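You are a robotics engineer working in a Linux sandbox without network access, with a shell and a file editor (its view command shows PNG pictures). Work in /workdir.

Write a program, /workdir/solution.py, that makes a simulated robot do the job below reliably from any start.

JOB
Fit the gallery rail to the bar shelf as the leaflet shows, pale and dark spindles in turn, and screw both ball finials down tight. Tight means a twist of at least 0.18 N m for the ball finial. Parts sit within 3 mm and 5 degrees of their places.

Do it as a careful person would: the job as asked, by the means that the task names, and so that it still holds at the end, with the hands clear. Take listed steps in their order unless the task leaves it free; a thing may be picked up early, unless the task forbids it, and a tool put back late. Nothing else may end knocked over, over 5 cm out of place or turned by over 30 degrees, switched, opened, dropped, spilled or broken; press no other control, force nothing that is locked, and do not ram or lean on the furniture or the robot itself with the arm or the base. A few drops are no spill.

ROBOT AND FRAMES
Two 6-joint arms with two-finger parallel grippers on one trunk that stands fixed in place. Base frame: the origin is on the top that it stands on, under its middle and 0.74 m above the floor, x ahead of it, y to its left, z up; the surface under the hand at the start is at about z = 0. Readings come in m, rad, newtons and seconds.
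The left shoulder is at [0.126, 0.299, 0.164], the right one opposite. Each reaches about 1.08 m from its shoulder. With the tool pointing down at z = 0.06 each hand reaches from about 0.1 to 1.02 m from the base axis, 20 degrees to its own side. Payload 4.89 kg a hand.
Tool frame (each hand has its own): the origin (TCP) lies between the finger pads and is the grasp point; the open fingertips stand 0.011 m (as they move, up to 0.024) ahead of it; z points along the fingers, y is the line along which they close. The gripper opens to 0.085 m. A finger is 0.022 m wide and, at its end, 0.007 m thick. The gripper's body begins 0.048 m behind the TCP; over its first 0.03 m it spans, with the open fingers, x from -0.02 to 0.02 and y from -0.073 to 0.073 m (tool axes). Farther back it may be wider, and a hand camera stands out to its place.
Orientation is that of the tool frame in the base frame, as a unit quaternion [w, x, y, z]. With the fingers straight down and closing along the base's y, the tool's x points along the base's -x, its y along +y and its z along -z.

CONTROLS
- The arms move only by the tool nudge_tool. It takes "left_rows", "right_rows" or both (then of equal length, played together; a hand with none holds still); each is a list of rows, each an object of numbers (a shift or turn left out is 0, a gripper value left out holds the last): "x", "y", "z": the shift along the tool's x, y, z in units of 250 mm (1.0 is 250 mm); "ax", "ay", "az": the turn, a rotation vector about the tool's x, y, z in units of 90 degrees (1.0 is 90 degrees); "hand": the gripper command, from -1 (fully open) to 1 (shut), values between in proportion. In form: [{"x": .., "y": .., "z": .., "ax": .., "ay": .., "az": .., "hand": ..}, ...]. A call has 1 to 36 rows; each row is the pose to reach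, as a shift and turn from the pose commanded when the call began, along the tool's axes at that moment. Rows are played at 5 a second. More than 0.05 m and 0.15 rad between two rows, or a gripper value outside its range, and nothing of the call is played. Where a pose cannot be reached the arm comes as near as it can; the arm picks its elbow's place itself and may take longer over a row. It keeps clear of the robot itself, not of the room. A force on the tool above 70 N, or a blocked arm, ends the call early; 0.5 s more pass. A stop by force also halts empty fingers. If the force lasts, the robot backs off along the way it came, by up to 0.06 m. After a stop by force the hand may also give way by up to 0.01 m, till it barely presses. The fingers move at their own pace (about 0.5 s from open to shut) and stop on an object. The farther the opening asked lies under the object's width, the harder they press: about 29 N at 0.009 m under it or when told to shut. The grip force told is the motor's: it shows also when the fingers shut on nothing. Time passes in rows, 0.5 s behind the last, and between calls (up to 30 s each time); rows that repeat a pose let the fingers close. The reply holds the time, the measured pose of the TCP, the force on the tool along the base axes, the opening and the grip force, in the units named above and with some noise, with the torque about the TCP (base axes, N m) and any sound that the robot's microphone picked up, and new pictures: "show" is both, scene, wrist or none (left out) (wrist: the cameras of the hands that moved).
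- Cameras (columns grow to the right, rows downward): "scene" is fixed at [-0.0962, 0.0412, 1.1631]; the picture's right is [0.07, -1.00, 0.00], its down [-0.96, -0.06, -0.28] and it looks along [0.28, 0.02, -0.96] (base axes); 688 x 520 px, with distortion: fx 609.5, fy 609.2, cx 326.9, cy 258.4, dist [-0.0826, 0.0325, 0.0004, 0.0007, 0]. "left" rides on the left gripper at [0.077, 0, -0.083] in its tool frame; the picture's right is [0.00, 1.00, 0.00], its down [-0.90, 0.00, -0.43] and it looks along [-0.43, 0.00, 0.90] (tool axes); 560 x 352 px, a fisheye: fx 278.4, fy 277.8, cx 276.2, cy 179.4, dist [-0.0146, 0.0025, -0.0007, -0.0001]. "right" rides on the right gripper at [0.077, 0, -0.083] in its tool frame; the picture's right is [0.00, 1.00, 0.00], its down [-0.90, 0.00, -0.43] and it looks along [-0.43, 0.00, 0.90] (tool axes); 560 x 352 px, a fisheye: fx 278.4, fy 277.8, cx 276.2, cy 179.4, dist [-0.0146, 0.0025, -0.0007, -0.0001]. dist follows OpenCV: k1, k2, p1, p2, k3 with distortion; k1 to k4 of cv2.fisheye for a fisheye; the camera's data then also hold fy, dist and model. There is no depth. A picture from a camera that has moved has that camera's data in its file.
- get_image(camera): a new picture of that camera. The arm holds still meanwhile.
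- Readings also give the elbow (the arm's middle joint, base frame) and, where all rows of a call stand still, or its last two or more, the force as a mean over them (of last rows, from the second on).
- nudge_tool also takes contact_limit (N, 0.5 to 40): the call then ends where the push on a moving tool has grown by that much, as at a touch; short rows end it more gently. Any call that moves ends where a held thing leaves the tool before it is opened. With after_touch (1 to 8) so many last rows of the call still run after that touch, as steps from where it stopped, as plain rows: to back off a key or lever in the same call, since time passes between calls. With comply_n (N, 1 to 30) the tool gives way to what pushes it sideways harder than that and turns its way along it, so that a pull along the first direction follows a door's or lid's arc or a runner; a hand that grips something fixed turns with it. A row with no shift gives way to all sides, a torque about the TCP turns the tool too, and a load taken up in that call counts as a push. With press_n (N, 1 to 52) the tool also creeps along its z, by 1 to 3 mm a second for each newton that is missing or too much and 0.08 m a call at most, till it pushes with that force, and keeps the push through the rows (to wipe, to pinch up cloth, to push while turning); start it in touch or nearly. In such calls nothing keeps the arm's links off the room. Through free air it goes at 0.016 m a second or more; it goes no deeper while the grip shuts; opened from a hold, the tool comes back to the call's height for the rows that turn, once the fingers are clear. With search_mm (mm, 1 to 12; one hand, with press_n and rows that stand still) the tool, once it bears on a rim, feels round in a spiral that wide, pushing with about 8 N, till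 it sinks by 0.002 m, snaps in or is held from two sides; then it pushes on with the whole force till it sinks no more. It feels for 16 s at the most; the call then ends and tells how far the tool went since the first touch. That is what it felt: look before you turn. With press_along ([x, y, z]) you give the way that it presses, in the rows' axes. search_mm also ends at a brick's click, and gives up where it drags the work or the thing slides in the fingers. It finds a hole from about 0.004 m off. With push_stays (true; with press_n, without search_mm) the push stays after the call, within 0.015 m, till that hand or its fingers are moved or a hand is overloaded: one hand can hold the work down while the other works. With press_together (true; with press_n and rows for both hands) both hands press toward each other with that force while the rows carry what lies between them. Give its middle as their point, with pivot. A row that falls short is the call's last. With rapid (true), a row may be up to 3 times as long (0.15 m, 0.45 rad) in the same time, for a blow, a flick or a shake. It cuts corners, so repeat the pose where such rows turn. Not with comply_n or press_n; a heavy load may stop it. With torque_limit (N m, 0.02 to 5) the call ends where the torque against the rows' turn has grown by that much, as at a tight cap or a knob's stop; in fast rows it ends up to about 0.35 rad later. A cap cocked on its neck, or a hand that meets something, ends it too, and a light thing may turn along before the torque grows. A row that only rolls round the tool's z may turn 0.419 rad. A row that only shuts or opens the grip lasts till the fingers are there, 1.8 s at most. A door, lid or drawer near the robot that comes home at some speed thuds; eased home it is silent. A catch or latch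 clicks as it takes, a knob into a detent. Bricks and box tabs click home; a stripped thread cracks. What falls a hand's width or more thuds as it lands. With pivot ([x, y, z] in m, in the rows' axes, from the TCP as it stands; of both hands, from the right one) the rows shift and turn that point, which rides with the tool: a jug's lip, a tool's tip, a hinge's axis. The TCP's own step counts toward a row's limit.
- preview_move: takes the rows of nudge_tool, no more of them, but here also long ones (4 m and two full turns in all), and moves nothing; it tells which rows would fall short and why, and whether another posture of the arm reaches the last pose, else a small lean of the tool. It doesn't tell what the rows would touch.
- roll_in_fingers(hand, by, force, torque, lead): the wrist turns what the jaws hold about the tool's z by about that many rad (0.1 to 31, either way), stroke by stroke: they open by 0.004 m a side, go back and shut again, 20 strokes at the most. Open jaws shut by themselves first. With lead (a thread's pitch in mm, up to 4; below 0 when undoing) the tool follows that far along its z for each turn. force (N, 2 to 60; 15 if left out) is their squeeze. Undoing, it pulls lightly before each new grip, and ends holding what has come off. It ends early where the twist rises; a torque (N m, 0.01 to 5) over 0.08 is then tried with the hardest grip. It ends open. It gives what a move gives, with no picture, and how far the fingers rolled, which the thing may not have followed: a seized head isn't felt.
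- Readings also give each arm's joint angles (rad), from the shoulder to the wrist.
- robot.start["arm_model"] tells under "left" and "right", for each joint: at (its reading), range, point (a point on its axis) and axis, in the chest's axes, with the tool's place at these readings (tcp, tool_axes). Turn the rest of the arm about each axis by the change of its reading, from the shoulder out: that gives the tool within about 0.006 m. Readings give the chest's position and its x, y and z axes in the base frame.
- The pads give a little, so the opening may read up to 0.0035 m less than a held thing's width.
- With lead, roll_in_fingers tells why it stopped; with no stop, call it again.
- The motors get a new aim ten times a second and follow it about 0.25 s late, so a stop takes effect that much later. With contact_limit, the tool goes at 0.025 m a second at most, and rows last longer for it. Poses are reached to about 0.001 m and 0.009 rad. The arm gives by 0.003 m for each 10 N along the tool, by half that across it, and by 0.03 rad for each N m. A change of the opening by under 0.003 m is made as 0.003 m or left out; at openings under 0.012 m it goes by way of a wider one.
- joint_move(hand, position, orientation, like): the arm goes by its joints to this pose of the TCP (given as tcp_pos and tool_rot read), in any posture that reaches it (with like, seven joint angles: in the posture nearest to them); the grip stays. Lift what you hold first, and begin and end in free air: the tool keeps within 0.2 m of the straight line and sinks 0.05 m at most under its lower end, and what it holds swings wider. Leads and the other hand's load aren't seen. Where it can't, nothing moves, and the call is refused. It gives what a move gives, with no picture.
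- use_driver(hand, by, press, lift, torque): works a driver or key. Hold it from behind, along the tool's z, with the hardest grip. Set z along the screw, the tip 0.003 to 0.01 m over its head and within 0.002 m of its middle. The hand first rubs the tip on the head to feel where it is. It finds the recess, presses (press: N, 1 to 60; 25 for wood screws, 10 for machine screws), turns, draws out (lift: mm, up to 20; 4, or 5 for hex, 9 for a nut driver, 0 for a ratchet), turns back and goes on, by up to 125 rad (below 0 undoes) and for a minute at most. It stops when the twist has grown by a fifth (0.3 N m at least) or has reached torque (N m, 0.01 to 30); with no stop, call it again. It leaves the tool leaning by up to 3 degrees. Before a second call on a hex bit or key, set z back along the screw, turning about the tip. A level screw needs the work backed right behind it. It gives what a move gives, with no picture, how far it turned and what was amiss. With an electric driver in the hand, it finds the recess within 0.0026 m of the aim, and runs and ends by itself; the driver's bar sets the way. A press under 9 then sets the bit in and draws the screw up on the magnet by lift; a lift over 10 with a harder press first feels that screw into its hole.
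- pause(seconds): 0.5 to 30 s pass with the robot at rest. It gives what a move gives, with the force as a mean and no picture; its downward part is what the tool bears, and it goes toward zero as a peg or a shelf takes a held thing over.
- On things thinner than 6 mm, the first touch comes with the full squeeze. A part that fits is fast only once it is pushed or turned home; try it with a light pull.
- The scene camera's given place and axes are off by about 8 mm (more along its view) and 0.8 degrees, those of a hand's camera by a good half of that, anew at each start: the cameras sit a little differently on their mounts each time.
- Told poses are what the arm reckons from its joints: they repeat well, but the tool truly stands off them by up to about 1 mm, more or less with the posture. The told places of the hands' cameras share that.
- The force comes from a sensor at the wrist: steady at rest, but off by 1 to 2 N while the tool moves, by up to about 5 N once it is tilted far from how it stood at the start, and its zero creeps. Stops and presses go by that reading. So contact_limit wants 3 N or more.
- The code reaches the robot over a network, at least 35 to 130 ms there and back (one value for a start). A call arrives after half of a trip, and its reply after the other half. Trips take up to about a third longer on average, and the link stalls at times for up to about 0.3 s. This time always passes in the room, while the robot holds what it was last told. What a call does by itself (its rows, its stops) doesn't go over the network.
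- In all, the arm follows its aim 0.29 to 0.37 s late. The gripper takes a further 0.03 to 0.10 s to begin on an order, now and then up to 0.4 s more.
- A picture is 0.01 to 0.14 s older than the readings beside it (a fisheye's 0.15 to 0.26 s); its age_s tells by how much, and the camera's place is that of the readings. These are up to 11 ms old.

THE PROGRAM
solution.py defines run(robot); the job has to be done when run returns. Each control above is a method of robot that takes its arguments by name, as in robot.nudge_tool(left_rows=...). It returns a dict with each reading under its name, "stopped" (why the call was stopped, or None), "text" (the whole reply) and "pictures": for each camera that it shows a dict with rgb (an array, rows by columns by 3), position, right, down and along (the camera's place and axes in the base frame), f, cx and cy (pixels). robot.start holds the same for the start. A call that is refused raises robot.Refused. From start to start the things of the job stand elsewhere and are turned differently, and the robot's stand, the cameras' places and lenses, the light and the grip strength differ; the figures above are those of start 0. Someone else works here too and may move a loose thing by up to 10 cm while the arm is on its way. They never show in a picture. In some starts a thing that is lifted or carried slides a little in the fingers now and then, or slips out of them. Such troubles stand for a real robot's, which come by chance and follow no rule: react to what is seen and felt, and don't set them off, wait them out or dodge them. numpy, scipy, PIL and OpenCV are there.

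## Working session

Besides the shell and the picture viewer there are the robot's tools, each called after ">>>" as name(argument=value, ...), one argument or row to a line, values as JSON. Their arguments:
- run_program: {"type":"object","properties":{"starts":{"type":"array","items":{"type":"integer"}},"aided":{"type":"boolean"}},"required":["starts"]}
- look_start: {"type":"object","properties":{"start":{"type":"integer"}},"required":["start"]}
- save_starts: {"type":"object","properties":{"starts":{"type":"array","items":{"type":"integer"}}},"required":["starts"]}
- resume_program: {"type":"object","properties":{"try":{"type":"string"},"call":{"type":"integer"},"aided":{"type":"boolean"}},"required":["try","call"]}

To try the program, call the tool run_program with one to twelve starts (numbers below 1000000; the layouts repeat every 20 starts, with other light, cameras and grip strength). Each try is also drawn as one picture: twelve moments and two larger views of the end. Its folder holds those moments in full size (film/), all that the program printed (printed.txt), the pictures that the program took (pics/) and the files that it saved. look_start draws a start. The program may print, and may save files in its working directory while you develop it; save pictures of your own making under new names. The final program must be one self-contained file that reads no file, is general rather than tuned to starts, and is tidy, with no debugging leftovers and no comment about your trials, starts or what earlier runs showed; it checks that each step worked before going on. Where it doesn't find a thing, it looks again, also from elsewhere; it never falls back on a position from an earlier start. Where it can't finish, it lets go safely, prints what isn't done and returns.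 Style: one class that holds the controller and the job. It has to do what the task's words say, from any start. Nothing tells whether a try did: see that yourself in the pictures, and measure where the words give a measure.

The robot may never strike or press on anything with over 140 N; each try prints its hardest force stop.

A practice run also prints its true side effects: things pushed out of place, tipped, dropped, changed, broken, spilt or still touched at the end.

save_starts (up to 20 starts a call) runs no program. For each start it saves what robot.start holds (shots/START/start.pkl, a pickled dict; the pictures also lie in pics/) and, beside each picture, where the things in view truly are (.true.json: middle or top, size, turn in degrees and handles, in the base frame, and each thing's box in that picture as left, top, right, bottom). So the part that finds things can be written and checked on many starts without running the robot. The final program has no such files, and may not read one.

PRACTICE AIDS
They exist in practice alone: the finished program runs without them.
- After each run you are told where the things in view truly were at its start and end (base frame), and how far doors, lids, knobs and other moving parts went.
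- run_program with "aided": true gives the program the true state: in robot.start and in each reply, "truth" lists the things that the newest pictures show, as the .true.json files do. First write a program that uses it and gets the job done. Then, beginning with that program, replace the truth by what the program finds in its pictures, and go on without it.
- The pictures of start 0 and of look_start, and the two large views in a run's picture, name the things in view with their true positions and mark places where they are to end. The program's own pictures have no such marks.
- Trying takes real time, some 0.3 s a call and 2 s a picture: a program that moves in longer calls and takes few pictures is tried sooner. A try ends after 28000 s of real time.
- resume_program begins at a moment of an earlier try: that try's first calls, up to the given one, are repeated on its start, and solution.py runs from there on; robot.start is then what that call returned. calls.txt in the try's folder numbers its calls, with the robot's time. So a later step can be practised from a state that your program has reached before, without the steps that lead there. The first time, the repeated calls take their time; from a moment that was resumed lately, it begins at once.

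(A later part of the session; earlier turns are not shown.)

```bash
cd /workdir; cat src/00_head.py src/10_geom.py src/12_fit.py src/14_parts.py
```

```text
"""Fits the gallery rail to the bar shelf: spindles, end posts, hand rail, ball finials.

Everything is found with the two hand cameras, which are first calibrated on the shelf's row of holes.
Lengths are in metres, angles in radians, places in the base frame.
"""
from functools import cache
from itertools import combinations, product
from types import SimpleNamespace

import cv2
import numpy as np
from scipy.ndimage import minimum_filter1d
from scipy.optimize import least_squares
from scipy.spatial import cKDTree
from scipy.spatial.transform import Rotation


class Item(SimpleNamespace):
    """A plain record that equals itself alone."""
    __eq__, __ne__, __hash__ = object.__eq__, object.__ne__, object.__hash__


class Setback(Exception):
    """A step that did not work out as things stood."""


X, Y, Z = np.eye(3)
DEG = np.pi / 180

# The robot.
SIDE = {'left': 1, 'right': -1}
OTHER = {'left': 'right', 'right': 'left'}
UPPER_ARM, FOREARM, WRIST_SHIFT, WRIST_LINK, TOOL_LENGTH = 0.425, 0.392, 0.134, 0.1, 0.242
JOINT_LOW = np.array([-0.9, -1.3, 0.3, -1.0, 0.4, -2.95])
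JOINT_HIGH = np.array([2.2, 1.7, 2.8, 4.6, 2.74, 2.95])
JOINT_COST = np.array([2.0, 2.0, 1.5, 1.0, 1.0, 0.8])
PARKED = np.array([1.05, -0.1, 0.4, 0.3, 1.571, 0.0])
FULL_OPENING, AMPLE_ROOM = 0.085, 0.018
POOR_WAY = 2.6

# The kit.
SHELF_TOP, HOLE_INSET = 0.034, 0.025
PITCH, HOLE_RADIUS = 0.042, 0.004
STUD_AT, STUD_TOP, STUD_RADIUS = 0.168, 0.119, 0.003
TENON, RAIL_TOP = 0.01, 0.074
TIGHT, JUST_TIGHT = 0.27, 0.22
LEAFLET_LEAN = 21 * DEG

# Turned parts have their axis along z: cylinders as (from, to, radius) up from the foot, balls as (height, radius).
# Boxes have their length along x. A part is pinched at the first of its `grips`, given from its middle, where it is
# `width` across, with the fingertips `depth` beyond that point; it comes to its seat from `rise` above. The other
# grips serve to fetch a lying part out of a tight place.
SPINDLE = dict(length=0.083, width=0.0145, grips=(0.024, -0.0095, -0.0285), depth=0.021, rise=0.04, balls=[],
               cylinders=np.array([(0, 83, 3.7), (10, 16, 8.5), (10, 70, 5.6), (21, 47, 7), (25, 39, 8.7),
                                   (61, 70, 7)]) / 1000)
PALE = Item(name='pale spindle', material='pale', **SPINDLE)
DARK = Item(name='dark spindle', material='dark', **SPINDLE)
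POST = Item(name='end post', material='wood', length=0.06, width=0.022, grips=(0.019, 0.0), depth=0.018,
            rise=0.11, balls=[], cylinders=np.array([(0, 14, 11), (0, 60, 10), (46, 60, 11)]) / 1000)
FINIAL = Item(name='ball finial', material='brass', length=0.034, width=0.027, grips=(0.0035,), depth=0.011, rise=0.035,
              balls=[(0.0205, 0.0135)], cylinders=np.array([(0, 14, 10)]) / 1000)
RAIL = Item(name='hand rail', material='wood', length=0.38, width=0.024, grips=(0.0,), depth=0.007, rise=0.055,
            half=np.array([0.19, 0.012, 0.007]))
RAIL_ON_EDGE = Item(name='hand rail', material='wood', length=0.38, width=0.014, grips=(0.007,), depth=0.005, rise=0.055,
                    half=np.array([0.19, 0.007, 0.012]))
SHELF = Item(name='bar shelf', material='wood', length=0.39, half=np.array([0.195, 0.08, 0.017]))

# The leaflet's steps: each part, its place along the row of holes, and the height of its middle over the shelf.
STEPS = ([(PALE, k * PITCH, 0.0315) for k in (-3, -1, 1, 3)] + [(DARK, k * PITCH, 0.0315) for k in (-2, 0, 2)]
         + [(POST, k * STUD_AT, 0.03) for k in (-1, 1)] + [(RAIL, 0, 0.067)]
         + [(FINIAL, k * STUD_AT, 0.091) for k in (-1, 1)])

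# The clear middle of the bench, and the corners of the space in which parts are carried.
OPEN_BENCH = np.array([0.4, 0.1, 0.0])
CARRY_WITHIN = np.array([(0.14, -0.33, 0.0), (0.52, 0.42, 0.21)])

# The bench in stretches: the hand that pictures each, its middle, half its width, and the camera's places.
STRETCHES = [
    ('left', (0.23, -0.28), 0.22, [(0.23, -0.2, 0.33), (0.33, -0.08, 0.3), (0.16, -0.08, 0.28)]),
    ('right', (0.32, 0.38), 0.22, [(0.24, 0.27, 0.3), (0.42, 0.38, 0.27), (0.36, 0.22, 0.31), (0.27, 0.33, 0.28)]),
    ('right', (0.15, 0.04), 0.24, [(0.14, 0.12, 0.33), (0.2, -0.04, 0.33), (0.3, 0.06, 0.3)]),
    ('right', (0.46, 0.14), 0.22, [(0.46, 0.22, 0.33), (0.42, 0.04, 0.35), (0.33, 0.14, 0.3)]),
    ('right', (0.5, 0.42), 0.2, [(0.42, 0.38, 0.27), (0.5, 0.28, 0.3), (0.36, 0.25, 0.3)]),
]

# Colours as log(red / green), log(green / blue) and log(green), less those of the shelf's wood:
# material, mean, spread, and how closely the first two go together.
COLOURS = [
    ('table', (-0.035, -0.19, -0.5), (0.025, 0.035, 0.45), 0.5),
    ('table', (-0.012, -0.17, -1.15), (0.028, 0.045, 0.35), 0.85),
    ('wood', (0.03, 0.0, -0.25), (0.035, 0.06, 0.5), 0.8),
    ('pale', (-0.15, -0.2, -0.45), (0.025, 0.035, 0.4), 0.7),
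    ('dark', (0.03, -0.18, -1.45), (0.065, 0.06, 0.28), 0.8),
    ('dark', (0.045, -0.195, -1.0), (0.045, 0.06, 0.3), 0.9),
    ('dark', (-0.11, -0.3, -0.85), (0.035, 0.035, 0.35), 0.7),
    ('grey', (-0.275, -0.37, -0.1), (0.025, 0.03, 0.45), 0.4),
    ('black', (-0.27, -0.39, -1.4), (0.05, 0.06, 0.4), 0.4),
    ('black', (-0.14, -0.3, -1.75), (0.05, 0.055, 0.25), 0.7),
    ('mat', (-0.475, -0.26, -0.5), (0.04, 0.04, 0.5), 0.0),
    ('cloth', (-0.085, 0.47, -0.1), (0.018, 0.13, 0.35), 0.4),
    ('brass', (0.02, 0.45, -0.5), (0.045, 0.13, 0.4), 0.5),
    ('brass', (-0.14, 0.2, 0.3), (0.06, 0.11, 0.25), 0.85),
]

# ---------------------------------------------------------------- geometry

def unit(v):
    v = np.asarray(v, float)
    return v / np.maximum(np.linalg.norm(v, axis=-1, keepdims=True), 1e-12)


def turn(rotvec):
    return Rotation.from_rotvec(rotvec).as_matrix()


def turn_of(matrix):
    return Rotation.from_matrix(matrix).as_rotvec()


def heading(angle):
    return np.array([np.cos(angle), np.sin(angle), 0.0])


def frame(z, x):
    """Axes (as columns) with this z, and x as near to the given one as it can be."""
    z = unit(z)
    x = unit(x - z * (x * z).sum(-1, keepdims=True))
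    return np.stack([x, np.cross(z, x), z], -1)


def angle_between(a, b):
    return np.arccos(np.clip(np.dot(unit(a), unit(b)), -1, 1))


def box(centre, axes, size):
    return Item(centre=np.asarray(centre, float), axes=axes, half=np.asarray(size) / 2, radius=0.0)


def rod(a, b, radius):
    """A rod with round ends, as a box of no width with a radius."""
    a, b = np.asarray(a, float), np.asarray(b, float)
    along = b - a + 1e-9 * Z
    return Item(centre=(a + b) / 2, axes=frame(along, np.array([0.6, 0.7, 0.1])),
                half=Z * np.linalg.norm(along) / 2, radius=radius)


def distance_to(solid, points):
    over = np.abs((points - solid.centre) @ solid.axes) - solid.half
    x, y, z = np.moveaxis(over, -1, 0)
    outside = np.sqrt(np.maximum(x, 0) ** 2 + np.maximum(y, 0) ** 2 + np.maximum(z, 0) ** 2)
    return outside + np.minimum(np.maximum(np.maximum(x, y), z), 0) - solid.radius


def finger_reach(opening):
    """How far the fingertips stand ahead of the TCP."""
    return np.sqrt(0.057 ** 2 - (opening / 2 - 0.006) ** 2) - 0.0328


@cache
def hand_balls(opening):
    """The fingers, then the gripper's body and its camera, as rows of (x, y, z, radius) in the tool frame."""
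    tip, half = finger_reach(opening), opening / 2
    fingers, body = [], [(0.085, 0, -0.095, 0.028), (0.05, 0, -0.115, 0.022)]
    for s in (1, -1):
        fingers += [(x, s * (half + 0.0035), tip - back, 0.0035)
                    for x in (-0.0078, 0, 0.0078) for back in (0.003, 0.01, 0.018, 0.026)]
        fingers += [(x, s * (half + 0.009), tip - back, 0.008) for x in (-0.005, 0.005) for back in (0.028, 0.04)]
        knuckle, root = np.array([half + 0.011, tip - 0.048]), np.array([0.047 + 0.3 * half, -0.058])
        for t in (0, 0.5, 1):
            y, z = knuckle + t * (root - knuckle)
            body += [(x, s * y, z, 0.012) for x in (-0.007, 0.007)]
        body += [(0, s * 0.042, -0.075, 0.022), (0, s * 0.015, -0.068, 0.021)]
    body += [(0, 0, z, 0.04) for z in (-0.095, -0.12, -0.145)]
    return np.array(fingers), np.array(body)


# ---------------------------------------------------------------- pictures

def project(view, points):
    """Pixels (column, row) of points in a fisheye picture."""
    c = (np.asarray(points) - view.eye) @ view.axes
    r = np.hypot(c[..., 0], c[..., 1]) + 1e-12
    t = np.arctan2(r, c[..., 2])
    bent = t * (1 + np.polyval(np.append(view.dist[::-1], 0), np.minimum(t * t, 2)))
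    return c[..., :2] * (bent / r)[..., None] * view.focus + view.middle


def rays(view, pixels):
    flat = (np.asarray(pixels, float) - view.middle) / view.focus
    bent = np.linalg.norm(flat, axis=-1, keepdims=True) + 1e-12
    t = bent
    for _ in range(4):
        t = bent / (1 + np.polyval(np.append(view.dist[::-1], 0), t * t))
    return np.concatenate([flat * np.sin(t) / bent, np.cos(t)], -1) @ view.axes.T


def on_level(view, pixels, z):
    ray = rays(view, pixels)
    return view.eye + ray * ((z - view.eye[2]) / np.minimum(ray[..., 2:], -1e-3))


def sample(image, pixels, how=cv2.INTER_LINEAR):
    """An image's values at pixels of any shape; zero outside the image."""
    flat = pixels.reshape(-1, 2).astype(np.float32)
    grid = np.vstack([flat, np.zeros((-len(flat) % 256 or 256, 2), np.float32)]).reshape(-1, 256, 2)
    values = cv2.remap(image, grid, None, how).reshape((-1,) + image.shape[2:])
    return values[:len(flat)].reshape(pixels.shape[:-1] + image.shape[2:])


def level_grid(xs, ys, z, step):
    x, y = np.meshgrid(np.arange(*xs, step), np.arange(*ys, step), indexing='ij')
    return np.stack([x, y, np.full_like(x, z)], -1)


def patches(view, grid):
    """The picture laid out on a grid of points, and where it has anything to show."""
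    pixels = project(view, grid)
    return sample(view.rgb, pixels), sample(view.free, pixels) > 0.99


def ring(radius, count):
    angles = np.arange(count) * 2 * np.pi / count
    return radius * np.column_stack([np.cos(angles), np.sin(angles), np.zeros(count)])


def dark_spots(view, grid, radius):
    """Where a level grid of 1 mm shows holes: spots much darker than all of a ring round them."""
    rgb, seen = patches(view, grid)
    red = cv2.GaussianBlur(rgb[..., 0], (0, 0), 1.2) + 4
    size = round(radius * 1000)
    rim = cv2.circle(np.zeros((2 * size + 1,) * 2, np.uint8), (size, size), size, 1)
    depth = cv2.GaussianBlur(np.maximum(1 - red / cv2.erode(red * seen + 1, rim), 0), (0, 0), 1)
    return grid[(depth > 0.25) & (depth == cv2.dilate(depth, np.ones((11, 11))))]


def rows_of_holes(spots, count):
    """(middle, direction) of each straight row of so many spots, one pitch apart."""
    rows, tree = [], cKDTree(spots)
    for a, b in combinations(spots, 2):
        if abs(np.linalg.norm(b - a) / (PITCH * (count - 1)) - 1) < 0.05:
            misses, nearest = tree.query(np.linspace(a, b, count))
            if misses.max() < 0.003:
                rows.append((spots[nearest].mean(0), unit(b - a)))
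    return rows


def edge_marks(view, points, outward, reach, strength):
    """Looks across a level outline for its edge: the pixels found, the ways looked, and how clear each edge is."""
    pixels = project(view, points)
    across = unit(project(view, points + 1e-4 * np.cross(Z, outward)) - pixels) @ np.array([[0, 1], [-1, 0]])
    steps = np.arange(-reach - 1.5, reach + 1.6, 0.5)
    lines = pixels[:, None] + across[:, None] * steps[:, None]
    colours = sample(view.rgb, lines)
    score = strength(colours[:, :-4], colours[:, 4:])
    steps = steps[2:-2]
    best = np.argmax(score[:, 1:-1] * (1 - 0.3 * (steps[1:-1] / reach) ** 2), 1) + 1
    before, peak, after = (score[np.arange(len(score)), best + k] for k in (-1, 0, 1))
    shift = steps[best] + np.clip(0.25 * (before - after) / np.minimum(before - 2 * peak + after, -1e-6), -0.5, 0.5)
    seen = sample(view.free, lines).min(1) > 0.99
    return pixels + across * shift[:, None], across, np.clip(peak, 0, 1) * seen


def fit_outline(views, outline, spread, reaches, strength, start=None):
    """Fits parameters, each zero within its spread, so that outline(parameters, view) lies on the pictures' edges.

    The outline gives the view to use, points, their outward directions and weights. Returns the parameters and the
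    share of the outline that lies on a clear edge.
    """
    found = np.zeros(len(spread)) if start is None else start / spread
    for reach in reaches:
        marks = []
        for view in views:
            view, points, outward, weights = outline(found * spread, view)
            pixels, across, clear = edge_marks(view, points, outward, reach, strength)
            marks.append((pixels, across, clear * weights, weights * (sample(view.free, pixels) > 0.99)))

        def misses(scaled):
            outlines = (outline(scaled * spread, view) for view in views)
            return np.concatenate([((project(view, points) - pixels) * across).sum(1)
                                   for (view, points, *_), (pixels, across, *_) in zip(outlines, marks)])

        clear = np.concatenate([mark[2] for mark in marks])
        for _ in range(3):
            miss = misses(found)
            slopes = np.column_stack([misses(found + 1e-3 * step) - miss for step in np.eye(len(found))]) / 1e-3
            weights = clear / (1 + (miss / max(reach / 3, 0.6)) ** 2)
            found = found - np.linalg.solve(slopes.T @ (slopes * weights[:, None]) + np.eye(len(found)),
                                            slopes.T @ (miss * weights) + found)
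    on_edge = np.minimum(2 * clear, 1) * (np.abs(misses(found)) < 1)
    return found * spread, on_edge.sum() / max(sum(mark[3].sum() for mark in marks), 1)


def darker_inside(inner, outer):
    return 2 * (outer[..., 0] - inner[..., 0]) / (outer[..., 0].max(1, keepdims=True) + 10)


def materials(rgb, wood):
    """For each material, how likely each pixel is to show it."""
    smooth = cv2.GaussianBlur(rgb, (0, 0), 0.6) + 6
    red, green, blue = np.moveaxis(np.log(smooth / (wood + 6).astype(np.float32)), -1, 0)
    grain = (1.2 / smooth[..., 1]) ** 2
    odds = {'other': np.full_like(green, 1.0)}
    for name, mean, spread, together in COLOURS:
        a, b, c = red - green - mean[0], green - blue - mean[1], green - mean[2]
        aa, bb, ab = spread[0] ** 2 + grain, spread[1] ** 2 + grain, together * spread[0] * spread[1]
        size = aa * bb - ab ** 2
        far = (a * a * bb - 2 * a * b * ab + b * b * aa) / size + (c / spread[2]) ** 2
        odds[name] = odds.get(name, 0) + (1 + far / 8) ** -5.5 / (np.sqrt(size) * spread[2])
    total = sum(odds.values())
    return {name: value / total for name, value in odds.items()}


def part_at(kind, middle, axes):
    return Item(kind=kind, middle=middle, axes=axes)


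def upright(axis):
    """Axes for a turned part with this axis."""
    return frame(axis, np.array([0.6, 0.7, 0.1]))


def tilt_of(axes):
    return np.arccos(np.clip(axes[2, 2], -1, 1))


def inside(kind, middles, axes, eye, sight):
    """How far each line of sight passes inside a part's outline, for rows of its middles and axes."""
    if hasattr(kind, 'half'):
        local = sight @ axes
        moment = np.abs(np.cross(np.einsum('ni,nij->nj', eye - middles, axes)[:, None], local))
        span = np.abs(local) @ np.abs(np.cross(np.eye(3), kind.half))
        return ((span - moment) / np.sqrt(np.maximum(1 - local ** 2, 1e-6))).min(-1)
    to, axes, sight = (np.float32(v) for v in (middles - axes[..., 2] * kind.length / 2 - eye, axes[..., 2], sight))
    cosine, reach = axes @ sight.T, to @ sight.T
    sine = np.sqrt(np.maximum(1 - cosine ** 2, 1e-5))
    along = (reach * cosine - (to * axes).sum(1)[:, None]) / sine
    across = np.sqrt(np.maximum((to ** 2).sum(1)[:, None] - reach ** 2 - along ** 2, 0))
    depth = np.full_like(across, -1)
    for low, high, radius in kind.cylinders.tolist():
        cap = np.abs(cosine) * np.sqrt(np.maximum(radius ** 2 - across ** 2, 0))
        past = np.maximum(low * sine - along, along - high * sine)
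        depth = np.maximum(depth, np.minimum(radius - across, cap - past))
    for height, radius in kind.balls:
        depth = np.maximum(depth, radius - np.hypot(across, along - height * sine))
    return depth


def inside_part(part, eye, sight):
    return inside(part.kind, part.middle[None], part.axes[None], eye, sight)[0]


def lowest(kind, axes):
    """How far a part with these axes reaches below its middle."""
    if hasattr(kind, 'half'):
        return np.abs(axes[..., 2, :]) @ kind.half
    up, level = axes[..., 2, 2], np.hypot(axes[..., 0, 2], axes[..., 1, 2])
    drops = [radius * level - (height - kind.length / 2) * up for *ends, radius in kind.cylinders for height in ends]
    return np.max(drops + [radius - (height - kind.length / 2) * up for height, radius in kind.balls], 0)


def evidence(view, part, margin, step, known, anyhow=False):
    """Lines of sight, this far apart, in and round a part's outline: how much each shows its material, and counts.

    Known parts that hide it, or that are of the same material, say nothing. With anyhow, it may be turned any way.
    """
    to, radius = part.middle - view.eye, part.kind.length * 0.6 + margin
    offsets = level_grid((-radius, radius), (-radius, radius), 0, step).reshape(-1, 3)
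    sight = unit(to + offsets[np.linalg.norm(offsets, axis=1) < radius] @ frame(to, view.axes[:, 0]).T)
    if not anyhow:
        sight = sight[inside_part(part, view.eye, sight) > -margin]
    pixels = project(view, view.eye + sight)
    share, counts = sample(view.shares[part.kind.material], pixels), sample(view.free, pixels) > 0.99
    for other in known:
        hides = other.kind is not SHELF and np.linalg.norm(other.middle - view.eye) < np.linalg.norm(to)
        mute = (hides & (share < 0.5)) | ((other.kind.material == part.kind.material) & (share > 0.3))
        if np.any(mute):
            counts &= ~(mute & (inside_part(other, view.eye, sight) > -0.0012))
    return Item(eye=view.eye, sight=sight[counts], share=share[counts], step=step)


def soft(depth, blur):
    return 0.5 + 0.5 * np.tanh(depth / blur)


def settle(part, samples, blurs, free=(1,) * 6):
    """Moves a part till its outline covers what the pictures show of its material.

    Free tells which of the shifts along its axes and the turns about them may change.
    """
    kind, middle, axes = part.kind, part.middle, part.axes
    levers = np.array([0.012, 0.19, 0.19]) if kind is RAIL else np.full(3, kind.length / 2)
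    probes = np.vstack([np.zeros(6), np.diag(free)]) * 1e-4
    swings = turn(probes[:, 3:] / levers)
    for blur in blurs:
        normal, pull = np.eye(6) * 0.5, np.zeros(6)
        for seen in samples:
            cover = soft(inside(kind, middle + probes[:, :3] @ axes.T, axes @ swings, seen.eye, seen.sight), blur)
            slopes = (cover[1:] - cover[0]) * 1e4 * seen.step
            normal += slopes @ slopes.T
            pull += slopes @ (seen.share - cover[0]) * seen.step * 1000
        step = np.clip(np.linalg.solve(normal, pull), -3, 3) / 1000
        middle, axes = middle + axes @ step[:3], axes @ turn(step[3:] / levers)
    return part_at(kind, middle, axes)


def gain(parts, samples, blur):
    """How well each of these poses of a part explains the pictures: the area of its material covered, less the rest."""
    middles, axes = np.array([part.middle for part in parts]), np.array([part.axes for part in parts])
    return sum(soft(inside(parts[0].kind, middles, axes, seen.eye, seen.sight), blur) @ (2 * seen.share - 1)
               * seen.step ** 2 for seen in samples)


def match(part, samples):
    """The share of a part's outline that its material fills, less what spills over: 1 at best."""
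    filled = room = 0
    for seen in samples:
        depth = inside_part(part, seen.eye, seen.sight)
        filled += seen.share[depth > 0.001].sum() - seen.share[(depth < -0.0015) & (depth > -0.005)].sum()
        room += np.sum(depth > 0.001)
    return filled / (room + 100)


def standing(kind, near):
    """Guesses for a turned part that stands close by a point."""
    span = (-0.3 * kind.length, 0.31 * kind.length)
    feet = np.vstack([level_grid(span, span, height, kind.length / 10).reshape(-1, 3) for height in (0, 0.01)])
    return [part_at(kind, near * [1, 1, 0] + foot + kind.length / 2 * Z, np.eye(3)) for foot in feet]


def any_way_round(kind, near):
    """Guesses for a turned part at a point, pointing all ways."""
    guesses = []
    for tilt, count in ((0, 1), (30, 6), (60, 9), (90, 16), (120, 9), (150, 6), (180, 1)):
        for yaw, slide in product(np.arange(count) * 2 * np.pi / count, (-0.25, 0, 0.25)):
            axes = upright(heading(yaw) * np.sin(tilt * DEG) + Z * np.cos(tilt * DEG))
            middle = near + slide * kind.length * axes[:, 2]
            guesses.append(part_at(kind, np.append(middle[:2], max(middle[2], lowest(kind, axes))), axes))
    return guesses


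def fit_part(guesses, views, known):
    """The pose of a part that best explains the pictures, from the best few of some guesses, with its match."""
    kind = guesses[0].kind
    centre = part_at(kind, np.mean([guess.middle for guess in guesses], 0), guesses[0].axes)
    step = np.clip(kind.length / 28, 0.0012, 0.003)
    coarse = [evidence(view, centre, 0.02, step, known, kind is not RAIL) for view in views]
    tried = []
    for i in np.argsort(-gain(guesses, coarse, 0.002)):
        if len(tried) < 5 and all(guesses[i].axes[:, 2] @ other.axes[:, 2] < 0.85 for other in tried):
            tried.append(guesses[i])
    tried = [settle(part, coarse, [0.003] * 4 + [0.0015] * 4) for part in tried]
    if kind is not RAIL and kind is not POST:
        tried += [settle(part_at(kind, part.middle, part.axes * [1, -1, -1]), coarse, [0.0015] * 4) for part in tried]
    best = tried[np.argmax(gain(tried, coarse, 0.001))]
    fine = [evidence(view, best, 0.008, 0.0015 if kind is RAIL else 0.0008, known) for view in views]
    best = settle(best, fine, [0.001] * 4 + [0.0006] * 4)
    best = squared_up(best, fine)
    best.match = match(best, fine)
    return kind is RAIL and by_its_holes(best, views) or best


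def by_its_holes(rail, views):
    """A rail that lies on a broad face, measured by the holes in the upper one; None if they do not show there."""
    along = rail.axes[:, 0]
    axes = frame(np.cross(along, np.cross(Z, along)), along)
    grid = rail.middle + level_grid((-0.24, 0.24), (-0.03, 0.03), RAIL.half[2], 0.001) @ axes.T
    spots = [dark_spots(view, grid, 0.007) for view in views]
    numbers = [np.round((found - rail.middle) @ along / PITCH) for found in spots]

    def moved(p):
        return part_at(RAIL, rail.middle + axes @ p[:3] / 1000, axes @ turn(np.append(0, p[3:]) / 200))

    def holes(p, view, number):
        part = moved(p)
        return project(view, part.middle + (np.outer(number * PITCH, X) + RAIL.half[2] * Z) @ part.axes.T)

    def misses(p):
        return [holes(p, view, number) - project(view, found) for view, number, found in zip(views, numbers, spots)]

    p = np.zeros(5)
    for loss in ('soft_l1', 'cauchy'):
        p = least_squares(lambda p: np.append(np.vstack(misses(p)), 0.03 * p), p, loss=loss).x
    seen = [number[np.linalg.norm(miss, axis=1) < 1.5] for number, miss in zip(numbers, misses(p))]
    if sum(len(number) > 3 for number in seen) < 2:
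        return None
    seen, rail = np.concatenate(seen), moved(p)
    rail.middle += (max(seen.max() - 4, 0) + min(seen.min() + 4, 0)) * PITCH * rail.axes[:, 0]
    rail.match = len(seen) / sum(sample(view.free, holes(p, view, np.arange(-4, 5))).sum() for view in views)
    return rail if rail.match > 0.7 else None


def squared_up(part, samples):
    """A part that nearly stands upright does so exactly, and a rail that nearly lies on a face lies flat on it."""
    kind, axes = part.kind, part.axes
    if kind is RAIL:
        roll = np.arctan2(axes[2, 1], axes[2, 2])
        quarters = np.round(roll / (np.pi / 2))
        if abs(roll - quarters * np.pi / 2) < 30 * DEG:
            axes = axes @ turn((quarters * np.pi / 2 - roll) * X)
        axes = axes @ turn(-np.pi * (quarters // 2) * X)
        return settle(part_at(kind, part.middle, axes), samples, [0.0006] * 3, (1, 1, 1, 0, 1, 1))
    if axes[2, 2] < (0 if kind is POST else -1 if kind is FINIAL else -0.8):
        axes = axes * [1, -1, -1]
    if tilt_of(axes) < (18 if kind is FINIAL else 8) * DEG:
        axes = np.eye(3)
    return settle(part_at(kind, part.middle, axes), samples, [0.0006] * 3, (1, 1, 1, 0, 0, 0))


def best_patch(level, grid, template, yaws):
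    """Where a map on a level grid best shows a pattern, given as weights over (along, across): (score, place, axes)."""
    step = grid[1, 0, 0] - grid[0, 0, 0]
    span = (-step * (0.23 // step), 0.23)
    offsets = level_grid(span, span, 0, step)
    best = (-np.inf,)
    for yaw in yaws:
        axes = turn(yaw * Z)
        weights = np.float32(template(offsets @ axes[:, 0], offsets @ axes[:, 1]))
        weights /= np.where(weights > 0, weights[weights > 0].sum(), -weights[weights < 0].sum())
        score = cv2.filter2D(np.float32(level), -1, weights, borderType=cv2.BORDER_CONSTANT)
        if score.max() > best[0]:
            best = (score.max(), grid.reshape(-1, 3)[score.argmax()], axes)
    return best


def outlined(half, border=0.012):
    """The pattern of a rectangle against its surroundings."""
    def template(along, across):
        out = np.maximum(np.abs(along) - half[0], np.abs(across) - half[1])
        return (out < 0) * 2.0 - (out < border)
    return template


def solid_of(part):
    if hasattr(part.kind, 'half'):
        return box(part.middle, part.axes, 2 * part.kind.half)
    radius = max([*part.kind.cylinders[:, 2], *(radius for _, radius in part.kind.balls)])
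    end = part.axes[:, 2] * (part.kind.length / 2 - radius * 0.7)
    return rod(part.middle - end, part.middle + end, radius)


def balls_of(part):
    """A part as rows of (x, y, z, radius)."""
    solid = solid_of(part)
    long = np.argmax(solid.half)
    radius = solid.radius + np.sort(solid.half)[1]
    stops = np.linspace(-1, 1, int(solid.half[long] / 0.007) + 2) * solid.half[long]
    return np.column_stack([solid.centre + stops[:, None] * solid.axes[:, long], np.full(len(stops), radius)])


def spins_of(part):
    """All the ways to give the axes of a part as it lies."""
    if hasattr(part.kind, 'half'):
        return [part_at(part.kind, part.middle, part.axes * [k, k, 1]) for k in (1, -1)]
    ends = (1, -1) if part.kind is POST and tilt_of(part.axes) > 45 * DEG else (1,)
    return [part_at(part.kind, part.middle, spun) for end in ends
            for spun in frame(end * part.axes[:, 2], Z + 1e-3 * X) @ turn(np.arange(0, 360, 15)[:, None] * DEG * Z)]


def tool_for(part, hold):
    """The tool's pose with a part in this pose, where hold is the part's pose in the tool frame."""
    axes = part.axes @ hold.axes.T
    return part.middle - axes @ hold.middle, axes


def carried(hold, place, axes):
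    return part_at(hold.kind, place + axes @ hold.middle, axes @ hold.axes)


def hold_of(part, place, axes):
    return part_at(part.kind, (part.middle - place) @ axes, axes.T @ part.axes)


def pinched(part, lean, grip, shallow=0.0):
    """How to hold a part with the tool leaning so from its z: deep in the fingers, but with them off its ground.

    Where that leaves only a corner of the pads, the part is kept as far from their side as from their end.
    """
    kind = part.kind
    axes = (turn(lean * Y) * [-1, 1, -1]).T
    down = -(part.axes @ axes.T)[2]
    depths = np.linspace(1 - shallow, 0.2, 40) * kind.depth
    asides = np.clip(down[0] / 0.3, -1, 1) * np.maximum(0.011 - depths, 0)
    drops = depths * down[2] + 0.011 * abs(down[0]) - asides * down[0] + (kind.width / 2 + 0.012) * abs(down[1])
    best = np.argmax(np.append(drops[:-1] < lowest(kind, part.axes) + grip * part.axes[2, 2] - 0.0024, True))
    pad = np.array([asides[best], 0, finger_reach(kind.width) - depths[best]])
    return part_at(kind, pad - grip * axes[:, 2], axes)


def graspable(part):
    """A part as it is to be gripped: a rail that stands on its narrow side is gripped across its thickness."""
    if part.kind is RAIL and abs(part.axes[2, 1]) > abs(part.axes[2, 2]):
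        return part_at(RAIL_ON_EDGE, part.middle, part.axes @ turn(-np.sign(part.axes[2, 1]) * np.pi / 2 * X))
    return part


def resting(kind, spot, how):
    """Poses in which a part can be left at a spot: 1 ready to be fitted, 2 lying, 3 leaning so far that it sinks down."""
    if hasattr(kind, 'half'):
        rolls = () if how > 1 else (0,) if kind is RAIL else (-48, 48)
        turns = [frame(Z, Y) @ turn(roll * DEG * X) for roll in rolls]
    elif how == 1:
        turns = [np.eye(3)] * (kind in (POST, FINIAL))
    else:
        tilt = (55 if how == 3 else 81 if kind is FINIAL else 90) * DEG
        turns = [turn(yaw * DEG * Z) @ turn(tilt * Y) for yaw in (90, 270, 135, 225, 45, 315, 180, 0)]
    return [part_at(kind, np.append(spot[:2], lowest(kind, axes)), axes) for axes in turns]


def slant_cost(axes):
    """What it costs that the tool slants from pointing straight down."""
    slant = np.pi - tilt_of(axes)
    return 0.5 * slant * (1 + slant)
```

```bash
cd /workdir; cat src/20_class.py
```

```text
class GalleryRailFitter:

    def __init__(self, robot):
        self.robot = robot
        self.state = dict(robot.start)
        self.random = np.random.default_rng(0)
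        self.aim = {hand: self.pose(hand) for hand in SIDE}
        self.opening = dict.fromkeys(SIDE, FULL_OPENING)
        self.load = dict.fromkeys(SIDE)
        self.shoulder, self.told_mount = {}, {}
        for hand in SIDE:
            self.shoulder[hand] = np.add(self.state['chest position'], self.state['arm_model'][hand]['point'][0])
            eye, axes = self.told_camera(self.state['pictures'][hand])
            place, tool = self.pose(hand)
            self.told_mount[hand] = (tool.T @ (eye - place), tool.T @ axes)
        self.mount = dict(self.told_mount)
        self.wood, self.shelf, self.shelf_level = {}, None, {}
        self.seats = [Item(kind=kind, along=along, up=up, filled=False, done=False, proud=0, tries=0)
                      for kind, along, up in STEPS]
        self.loose, self.clutter, self.blocked = [], cKDTree(np.zeros((0, 3))), []
        self.hand, self.stretch, self.set_aside = 'left', 0, None
        self.set_up_room()

    # ------------------------------------------------------------ readings

    def call(self, control, **arguments):
        try:
            reply = getattr(self.robot, control)(**arguments)
        except self.robot.Refused as refusal:
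            raise Setback(f'{control} was refused: {refusal}') from refusal
        self.state.update(reply)
        return reply

    def pose(self, hand):
        w, x, y, z = self.state[hand + '_tool_rot']
        return np.array(self.state[hand + '_tcp_pos']), Rotation.from_quat([x, y, z, w]).as_matrix()

    def joints(self, hand):
        return np.delete(self.state[hand + '_joint angles'], 2)

    def force(self, hand):
        return np.array(self.state[hand + '_contact_force'])

    def width(self, hand):
        return self.state[hand + '_gripper_width']

    # ------------------------------------------------------------ the arms' shape

    def chain(self, hand, joints):
        """Joint places, link directions and the tool's pose, for one posture or for rows of them."""
        s, q = SIDE[hand], np.asarray(joints)[..., None]
        ahead = np.cos(q[..., 0, :]) * X - s * np.sin(q[..., 0, :]) * Y
        inward = -s * np.cross(Z, ahead)
        upper, fore, drop = (np.sin(t) * ahead + np.cos(t) * Z for t in
                             (q[..., 1, :], q[..., 1, :] + q[..., 2, :], q[..., 1, :] + q[..., 2, :] - q[..., 3, :]))
        link = -s * np.cross(inward, drop)
        elbow = self.shoulder[hand] + UPPER_ARM * upper
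        wrist = elbow + FOREARM * fore
        centre = wrist + WRIST_SHIFT * inward + WRIST_LINK * link
        z = inward * np.cos(q[..., 4, :]) - drop * np.sin(q[..., 4, :])
        x = s * np.cross(z, link) * np.sin(q[..., 5, :]) - link * np.cos(q[..., 5, :])
        return Item(inward=inward, link=link, elbow=elbow, wrist=wrist, centre=centre,
                    place=centre + TOOL_LENGTH * z, axes=np.stack([x, np.cross(z, x), z], -1))

    def postures(self, hand, places, axes):
        """The elbow-up joint angles for rows of tool poses, and which of these can be reached."""
        s, z = SIDE[hand], axes[..., 2]
        d = places - TOOL_LENGTH * z - self.shoulder[hand]
        span = np.hypot(d[..., 0], d[..., 1])
        bearing = np.arctan2(d[..., 1], d[..., 0]) + s * np.arcsin(np.minimum(WRIST_SHIFT / span, 1))
        ahead = np.cos(bearing)[..., None] * X + np.sin(bearing)[..., None] * Y
        pitch = np.arctan2(-(z * ahead).sum(-1), -z[..., 2])
        link = np.cos(pitch)[..., None] * ahead - np.sin(pitch)[..., None] * Z
        out, up = ((d - WRIST_LINK * link) * ahead).sum(-1), (d - WRIST_LINK * link)[..., 2]
        cosine = np.clip((out ** 2 + up ** 2 - UPPER_ARM ** 2 - FOREARM ** 2) / (2 * UPPER_ARM * FOREARM), -1, 1)
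        elbow = np.arccos(cosine)
        lift = np.arctan2(out, up) - np.arctan2(FOREARM * np.sin(elbow), UPPER_ARM + FOREARM * cosine)
        q = np.stack([-s * bearing, lift, elbow, lift + elbow - pitch, np.arccos(-s * np.cross(ahead, z)[..., 2]),
                      s * np.arctan2(-(link * axes[..., 1]).sum(-1), -(link * axes[..., 0]).sum(-1))], -1)
        return q, np.all((q > JOINT_LOW) & (q < JOINT_HIGH), -1) & (span > WRIST_SHIFT + 0.03)

    def arm_rods(self, hand, c):
        """The links as (start, end, radius): shoulder, upper arm, elbow, forearm and the wrist's three."""
        top, i, z = self.shoulder[hand], c.inward, c.axes[..., 2]
        return [(top + 0.06 * i, top + 0.155 * i, 0.08), (top + 0.138 * i, c.elbow + 0.138 * i, 0.052),
                (c.elbow + 0.02 * i, c.elbow + 0.15 * i, 0.058), (c.elbow + 0.007 * i, c.wrist + 0.007 * i, 0.04),
                (c.wrist - 0.013 * i, c.wrist + 0.127 * i, 0.042),
                (c.centre - 0.12 * c.link, c.centre, 0.042), (c.centre - 0.02 * z, c.centre + 0.07 * z, 0.042)]

    def arm_solids(self, hand, posture):
        c = self.chain(hand, posture)
        camera = hand_balls(FULL_OPENING)[1][0, :3]
        return ([rod(*link) for link in self.arm_rods(hand, c)]
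                + [rod(c.centre, c.place - 0.04 * c.axes[:, 2], 0.075), rod(c.centre, c.place + c.axes @ camera, 0.035)])

    # ------------------------------------------------------------ finding a way

    def set_up_room(self):
        """The bounds that the arms keep to, the robot's own parts, and room for what is not yet seen."""
        self.bounds = [box([1.17, 0, 0], np.eye(3), [1, 3, 3]), box([0, 1.11, 0], np.eye(3), [3, 1, 3]),
                       box([0, -1.07, 0], np.eye(3), [3, 1, 3])]
        self.bases = {hand: rod(top * [1, 1, 0], top, 0.068) for hand, top in self.shoulder.items()}
        self.mast = [rod([0, 0, 0], [0, 0, 0.05], 0.052), box([0, 0, 0.08], np.eye(3), [0.14, 0.1, 0.04]),
                     rod([0, 0, 0.1], [-0.15, 0, 0.8], 0.03), rod([-0.15, -0.05, 0.85], [-0.15, 0.05, 0.85], 0.09)]
        self.idle = {hand: self.arm_solids(hand, PARKED) for hand in SIDE}
        self.leaflet = box([0.59, -0.3, 0.135], np.eye(3), [0.42, 0.56, 0.27])
        self.unseen = [box([0.3, 0.1, 0.06], np.eye(3), [0.4, 1.0, 0.12])]

    def known(self, but=None):
        """The shelf, the parts fitted to it and the loose parts."""
        if self.shelf is None:
            return []
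        fitted = [self.seated(seat) for seat in self.seats if seat.filled and seat is not but]
        return [self.shelf_body()] + fitted + [part for part in self.loose if part is not but]

    def obstacles(self, but=None):
        solids = [self.leaflet] + self.unseen + [solid_of(part) for part in self.known(but)]
        for along in (-STUD_AT, STUD_AT) if self.shelf else ():
            if getattr(but, 'along', None) != along:
                top = self.on_shelf(self.shelf, along, 0, STUD_TOP - SHELF_TOP - STUD_RADIUS)
                solids.append(rod(top * [1, 1, 0], top, STUD_RADIUS))
        return solids

    def clearance(self, hand, postures, opening=None, but=None, moving=False):
        """For each posture, the room left beyond the safety margins.

        On the move, the hand and its load keep wider of things, take nothing between the open fingers, and stay above
        all that may lie about on the bench.
        """
        c = self.chain(hand, np.atleast_2d(postures))
        opening = self.opening[hand] if opening is None else opening
        fingers, body = hand_balls(opening)
        local = np.vstack([fingers, body + [0, 0, 0, 0.003]])
        if moving:
            jaws = [(0, side * opening / 4, finger_reach(0) - 0.01, 0.011) for side in (-1, 0, 1)]
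            local = np.vstack([local, balls_of(self.load[hand]) if self.load[hand] else jaws]) + [0, 0, 0, 0.008]
        points, radii = [c.place[:, None] + local[:, :3] @ c.axes.transpose(0, 2, 1)], [local[:, 3]]
        links = self.arm_rods(hand, c)
        for (a, b, radius), count in zip(links, (5, 9, 4, 11, 5, 4, 3)):
            points.append(a[:, None] + (b - a)[:, None] * np.linspace(0, 1, count)[:, None])
            radii.append(np.full(count, radius + 0.005))
        tool, tool_radii = points[0][:, len(fingers):], radii[0][len(fingers):]
        points, radii = np.concatenate(points, 1), np.concatenate(radii)
        room = (points[..., 2] - radii).min(1) - 0.04 * moving
        room = np.minimum(room + 0.01 * (room > 0), AMPLE_ROOM)
        own = self.mast + [self.bases[OTHER[hand]]] + self.idle[OTHER[hand]]
        low, high = (points - radii[:, None]).min(1), (points + radii[:, None]).max(1)
        # The robot keeps wide of itself: room from its own parts counts for less.
        for solids, margin, worth in ((self.bounds + self.obstacles(but), 0, 1), (own, 0.012, 0.3)):
            for solid in solids:
                size = np.abs(solid.axes) @ solid.half + solid.radius + margin + AMPLE_ROOM / worth
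                near = np.all((low < solid.centre + size) & (high > solid.centre - size), 1) & (room > -0.03)
                if near.any():
                    gap = (distance_to(solid, points[near]) - radii).min(1) - margin
                    room[near] = np.minimum(room[near], np.minimum(gap, gap * worth))
        room = np.minimum(room, (distance_to(self.bases[hand], tool) - tool_radii).min(1) - 0.015)
        for a, b, radius in links[:5]:
            along = (b - a)[:, None]
            t = np.clip(((tool - a[:, None]) * along).sum(-1) / (along ** 2).sum(-1), 0, 1)
            gap = np.linalg.norm(tool - a[:, None] - t[..., None] * along, axis=-1) - tool_radii - radius
            room = np.minimum(room, gap.min(1) - 0.017)
        return room

    def route(self, hand, start, goal):
        """A clear way between two postures, as a dense list of postures: straight if it can be, else by detours.

        A part is carried low and well within the bench where that is possible, so that it comes to no harm if it slips.
        """
        def leg(a, b):
            return np.linspace(a, b, int(np.abs((b - a) * JOINT_COST).max() / 0.04) + 2)

        def room(postures):
            return self.clearance(hand, postures, moving=True)

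        def straying(postures):
            places = self.chain(hand, postures).place
            return np.maximum(low - places, places - high).max(-1) * (self.load[hand] is not None)

        def clear(a, b):
            # The margin may be short at the two ends, as long as it grows on the way.
            way = leg(a, b)
            need = np.min([np.minimum(margin + 0.0125 * (np.abs((way - end) * JOINT_COST).max(1) - 0.12), 0)
                           for end, margin in zip((start, goal), margins)], 0)
            return all(np.all(room(way[::stride]) >= need[::stride]) for stride in (5, 1))

        def steps_from(posture, toward):
            """A few postures to go on to: the hand straight up, low on its way, or its joints turned a little."""
            here, there = self.chain(hand, posture), self.chain(hand, toward)
            raised, reached = self.postures(hand, here.place + np.outer((0.05, 0.12), Z), np.array([here.axes] * 2))
            places = here.place + (there.place - here.place) * self.random.random((30, 1))
            places = np.column_stack([self.random.normal(places[:, :2], 0.06), self.random.uniform(0.13, 0.24, 30)])
            axes = self.chain(hand, posture + (toward - posture) * self.random.random((30, 1))).axes
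            between, within = self.postures(hand, places, axes)
            near = posture + self.random.normal(0, 0.45, (40, 6)) / JOINT_COST
            near = near[np.all((near > JOINT_LOW) & (near < JOINT_HIGH), 1)]
            near = near[self.chain(hand, near).place[:, 2] > min(here.place[2], 0.2)]
            for steps in (raised[reached], between[within], near):
                steps = steps[straying(steps) <= slack]
                if len(steps):
                    yield from (step for step in steps[room(steps) > 0][:3] if clear(posture, step))

        def joined(first, last):
            way = first + last[::-1]
            length = np.abs(np.diff(way, axis=0) * JOINT_COST).max(1).sum()
            return Item(way=way, link=(first[-1], last[-1]), length=length, slack=0)

        margins, ends = room([start, goal]), self.chain(hand, np.array([start, goal])).place
        low, high = np.vstack([ends - 0.03, CARRY_WITHIN[0]]).min(0), np.vstack([ends + 0.03, CARRY_WITHIN[1]]).max(0)
        ways, plans = ([[start]], [[goal]]), [joined([start], [goal])]
        for slack in np.maximum(np.arange(-6, 34) * 0.012, 0):
            for plan in sorted((plan for plan in plans if plan.slack <= slack), key=lambda plan: plan.length)[:12]:
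                plan.slack = straying(leg(*plan.link)).max() - 0.02 if clear(*plan.link) else np.inf
                if plan.slack <= slack:
                    return np.vstack([leg(a, b) for a, b in zip(plan.way, plan.way[1:])])
            for side, toward in zip(ways, (goal, start)):
                way = side[self.random.integers(len(side))]
                fresh = [way + [step] for step in steps_from(way[-1], toward)]
                pairs = product(fresh, ways[1]) if side is ways[0] else product(ways[0], fresh)
                plans += [joined(first, last) for first, last in pairs]
                side += fresh
        return None

    def effort(self, hand, posture):
        return np.abs((posture - self.joints(hand)) * JOINT_COST).max(-1)

    # ------------------------------------------------------------ moving

    def play(self, hand, poses, opening=None, **options):
        """Plays tool poses as rows. Returns why the robot stopped, or None."""
        if opening is not None:
            self.opening[hand] = opening
        for first in range(0, len(poses), 36):
            place, axes = self.aim[hand]
            rows = []
            for to_place, to_axes in poses[first:first + 36]:
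                values = (*(axes.T @ (to_place - place) / 0.25), *(turn_of(axes.T @ to_axes) / (np.pi / 2)))
                rows.append(dict(zip(('x', 'y', 'z', 'ax', 'ay', 'az'), map(float, values))))
                if opening is not None:
                    rows[-1]['hand'] = float(1 - 2 * opening / FULL_OPENING)
            stopped = self.call('nudge_tool', **{hand + '_rows': rows}, **options)['stopped']
            self.aim[hand] = (to_place, to_axes)
            if stopped or 'press_n' in options or self.is_off(hand, to_place, to_axes):
                self.aim[hand] = self.pose(hand)
            if stopped:
                return stopped
        return None

    def is_off(self, hand, place, axes, shift=0.003, angle=0.02):
        at, tool = self.pose(hand)
        return np.linalg.norm(at - place) > shift or np.linalg.norm(turn_of(tool.T @ axes)) > angle

    def straight(self, hand, place, axes=None, step=0.03, start=None):
        """Poses on a straight line from the present aim."""
        from_place, from_axes = start or self.aim[hand]
        spin = np.zeros(3) if axes is None else turn_of(from_axes.T @ axes)
        count = int(max(np.linalg.norm(place - from_place) / step, np.linalg.norm(spin) / 0.12)) + 1
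        return [(from_place + (place - from_place) * t, from_axes @ turn(spin * t))
                for t in np.linspace(0, 1, count + 1)[1:]]

    def slide(self, hand, place, axes=None, step=0.03, **options):
        return self.play(hand, self.straight(hand, place, axes, step), **options)

    def shift(self, hand, shifts, **options):
        """Plays shifts, along the base's axes, from the pose that was last commanded."""
        place, axes = self.aim[hand]
        return self.play(hand, [(place + shift, axes) for shift in shifts], **options)

    def travel(self, hand, posture, settle=0, opening=None):
        """Goes to a posture by a clear way, with the other arm parked. Tells whether it got there."""
        if posture is not PARKED:
            self.park(OTHER[hand])
            self.hand = hand
        if opening is not None:
            self.opening[hand] = max(opening, self.opening[hand])
        way = self.route(hand, self.joints(hand), posture)
        if way is None:
            return False
        c = self.chain(hand, way)
        # The joints lag unevenly, so the arm goes slowly wherever it passes near something.
        room = minimum_filter1d(self.clearance(hand, way, moving=True), 9)
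        pace = np.interp(room, (0.004, AMPLE_ROOM), (0.35, 0.75 if self.load[hand] else 1))
        poses, last = [], 0
        for i in range(2, len(way)):
            stride = max(np.linalg.norm(c.place[i] - c.place[last]) / 0.042, np.abs(way[i] - way[last]).max() / 0.2,
                         np.linalg.norm(turn_of(c.axes[last].T @ c.axes[i])) / 0.135)
            if stride > pace[i] and last < i - 1:
                last = i - 1
                poses.append((c.place[last], c.axes[last]))
        poses += [(c.place[-1], c.axes[-1])] * (1 + settle)
        stopped = self.play(hand, poses, opening)
        if stopped:
            raise Setback(f'the {hand} arm was stopped on its way: {stopped}')
        return not self.is_off(hand, *poses[-1], 0.006, 0.04)

    def grip(self, hand, opening):
        self.play(hand, [self.aim[hand]], opening)

    def park(self, hand):
        if np.abs(self.joints(hand) - PARKED).max() > 0.1 and not self.travel(hand, PARKED):
            raise Setback(f'the {hand} arm could not be parked')

    def raise_arms(self):
        """Lifts both hands from wherever they start and draws each to its own side."""
        for hand in sorted(SIDE, key=lambda h: SIDE[h] * self.pose(h)[0][1], reverse=True):
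            place, axes = self.pose(hand)
            above = np.array([place[0], min(place[1], 0.5), 0.4])
            self.play(hand, self.straight(hand, above)
                      + self.straight(hand, np.array([0.4, 0.27 * SIDE[hand], 0.45]), None, 0.04, (above, axes)))
        self.idle['left'] = self.arm_solids('left', self.joints('left'))
        self.park('right')
        self.idle['left'] = self.arm_solids('left', PARKED)

    # ------------------------------------------------------------ cameras

    @staticmethod
    def told_camera(picture):
        axes = np.column_stack([picture[name] for name in ('right', 'down', 'along')])
        return np.array(picture['position']), Rotation.from_matrix(axes).as_matrix()

    def shoot(self, hand):
        return self.view_of(hand, self.call('get_image', camera=hand)['pictures'][hand], self.width(hand))

    def view_of(self, hand, picture, opening):
        """A picture with its camera's data, the tool's pose and the pixels that the fingers leave free."""
        eye, axes = self.told_camera(picture)
        tool = axes @ self.told_mount[hand][1].T
        view = Item(hand=hand, place=eye - tool @ self.told_mount[hand][0], tool=tool,
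                    rgb=picture['rgb'].astype(np.float32), dist=np.array(picture['dist']),
                    focus=np.array([picture['f'], picture['fy']]), middle=np.array([picture['cx'], picture['cy']]))
        self.mount_view(view)
        free = np.zeros(view.rgb.shape[:2], np.uint8)
        cv2.circle(free, view.middle.astype(int), int(1.02 * view.focus[0]), 1, -1)
        fingers, body = hand_balls(opening)
        for ball in np.vstack([fingers, body[2:-3]]):
            centre = view.place + tool @ ball[:3]
            size = view.focus[0] * (ball[3] + 0.003) / np.linalg.norm(centre - view.eye)
            cv2.circle(free, project(view, centre).astype(int), int(size) + 1, 0, -1)
        view.free = free.astype(np.float32)
        if hand in self.wood:
            view.shares = materials(view.rgb, self.wood[hand])
        return view

    def mount_view(self, view, mount=None):
        offset, axes = mount or self.mount[view.hand]
        view.eye, view.axes = view.place + view.tool @ offset, view.tool @ axes
        return view

    def viewpoints(self, hand, target, eyes, downs):
        """The eyes, of these, from which the camera can picture the target, and the postures that go with them."""
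        offset, mount = self.mount[hand]
        eyes, downs = map(np.array, zip(*product(eyes, downs)))
        axes = frame(target - eyes, np.cross(downs, target - eyes)) @ turn(-0.17 * X) @ mount.T
        postures, good = self.postures(hand, eyes - axes @ offset, axes)
        good[good] = self.clearance(hand, postures[good], self.looking_opening(hand), moving=True) > 0.002
        return eyes[good], postures[good]

    def looking_opening(self, hand):
        return None if self.load[hand] else FULL_OPENING

    def picture_from(self, hand, postures):
        for posture in postures[:4]:
            if self.travel(hand, posture, 2, self.looking_opening(hand)):
                return [self.shoot(hand)]
        return []

    def look(self, hand, target, eye, downs):
        """A list of one picture of the target, from this place or the nearest that the camera can get to."""
        eyes = [eye + up * Z + aside * heading(a) for up in (0, 0.04, 0.09) for aside, a in
                [(0, 0)] + list(product((0.04, 0.09), np.arange(4) * np.pi / 2))]
        eyes, postures = self.viewpoints(hand, target, eyes, downs)
        order = np.argsort(np.linalg.norm(eyes - eye, axis=1) + 0.01 * self.effort(hand, postures))
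        return self.picture_from(hand, postures[order])

    def look_round(self, hand, target, distance, count, but=None):
        """Pictures of a target from directions well apart, in which nothing stands before it."""
        around = [heading(a * DEG) for a in range(0, 360, 30)]
        eyes = [target + distance * far * (np.cos(lean) * Z + np.sin(lean) * out)
                for far, lean in ((1, 0.35), (1, 0.7), (1.4, 0.6)) for out in around]
        solids = self.obstacles(but)[1:] + self.mast + list(self.bases.values())
        solids = [solid for solid in solids if distance_to(solid, target) > 0]
        eyes, postures = self.viewpoints(hand, target, eyes, around)
        lines = target + unit(eyes - target)[:, None] * np.arange(0.02, 0.1, 0.01)[:, None]
        gaps = np.min([distance_to(solid, lines).min(1) for solid in solids], 0)
        merit = 40 * np.minimum(gaps, 0.014) - np.linalg.norm(eyes - target, axis=1) / distance * 0.6
        views = []
        for _ in range(count):
            apart = np.min([np.arccos(np.clip(unit(eyes - target) @ unit(view.eye - target), -1, 1)) for view in views]
                           + [1 - 0.3 * unit(eyes - target)[:, 2] ** 2 * (not views)], 0)
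            views += self.picture_from(hand, postures[np.argsort(0.12 * self.effort(hand, postures) - apart - merit)])
        return views
```

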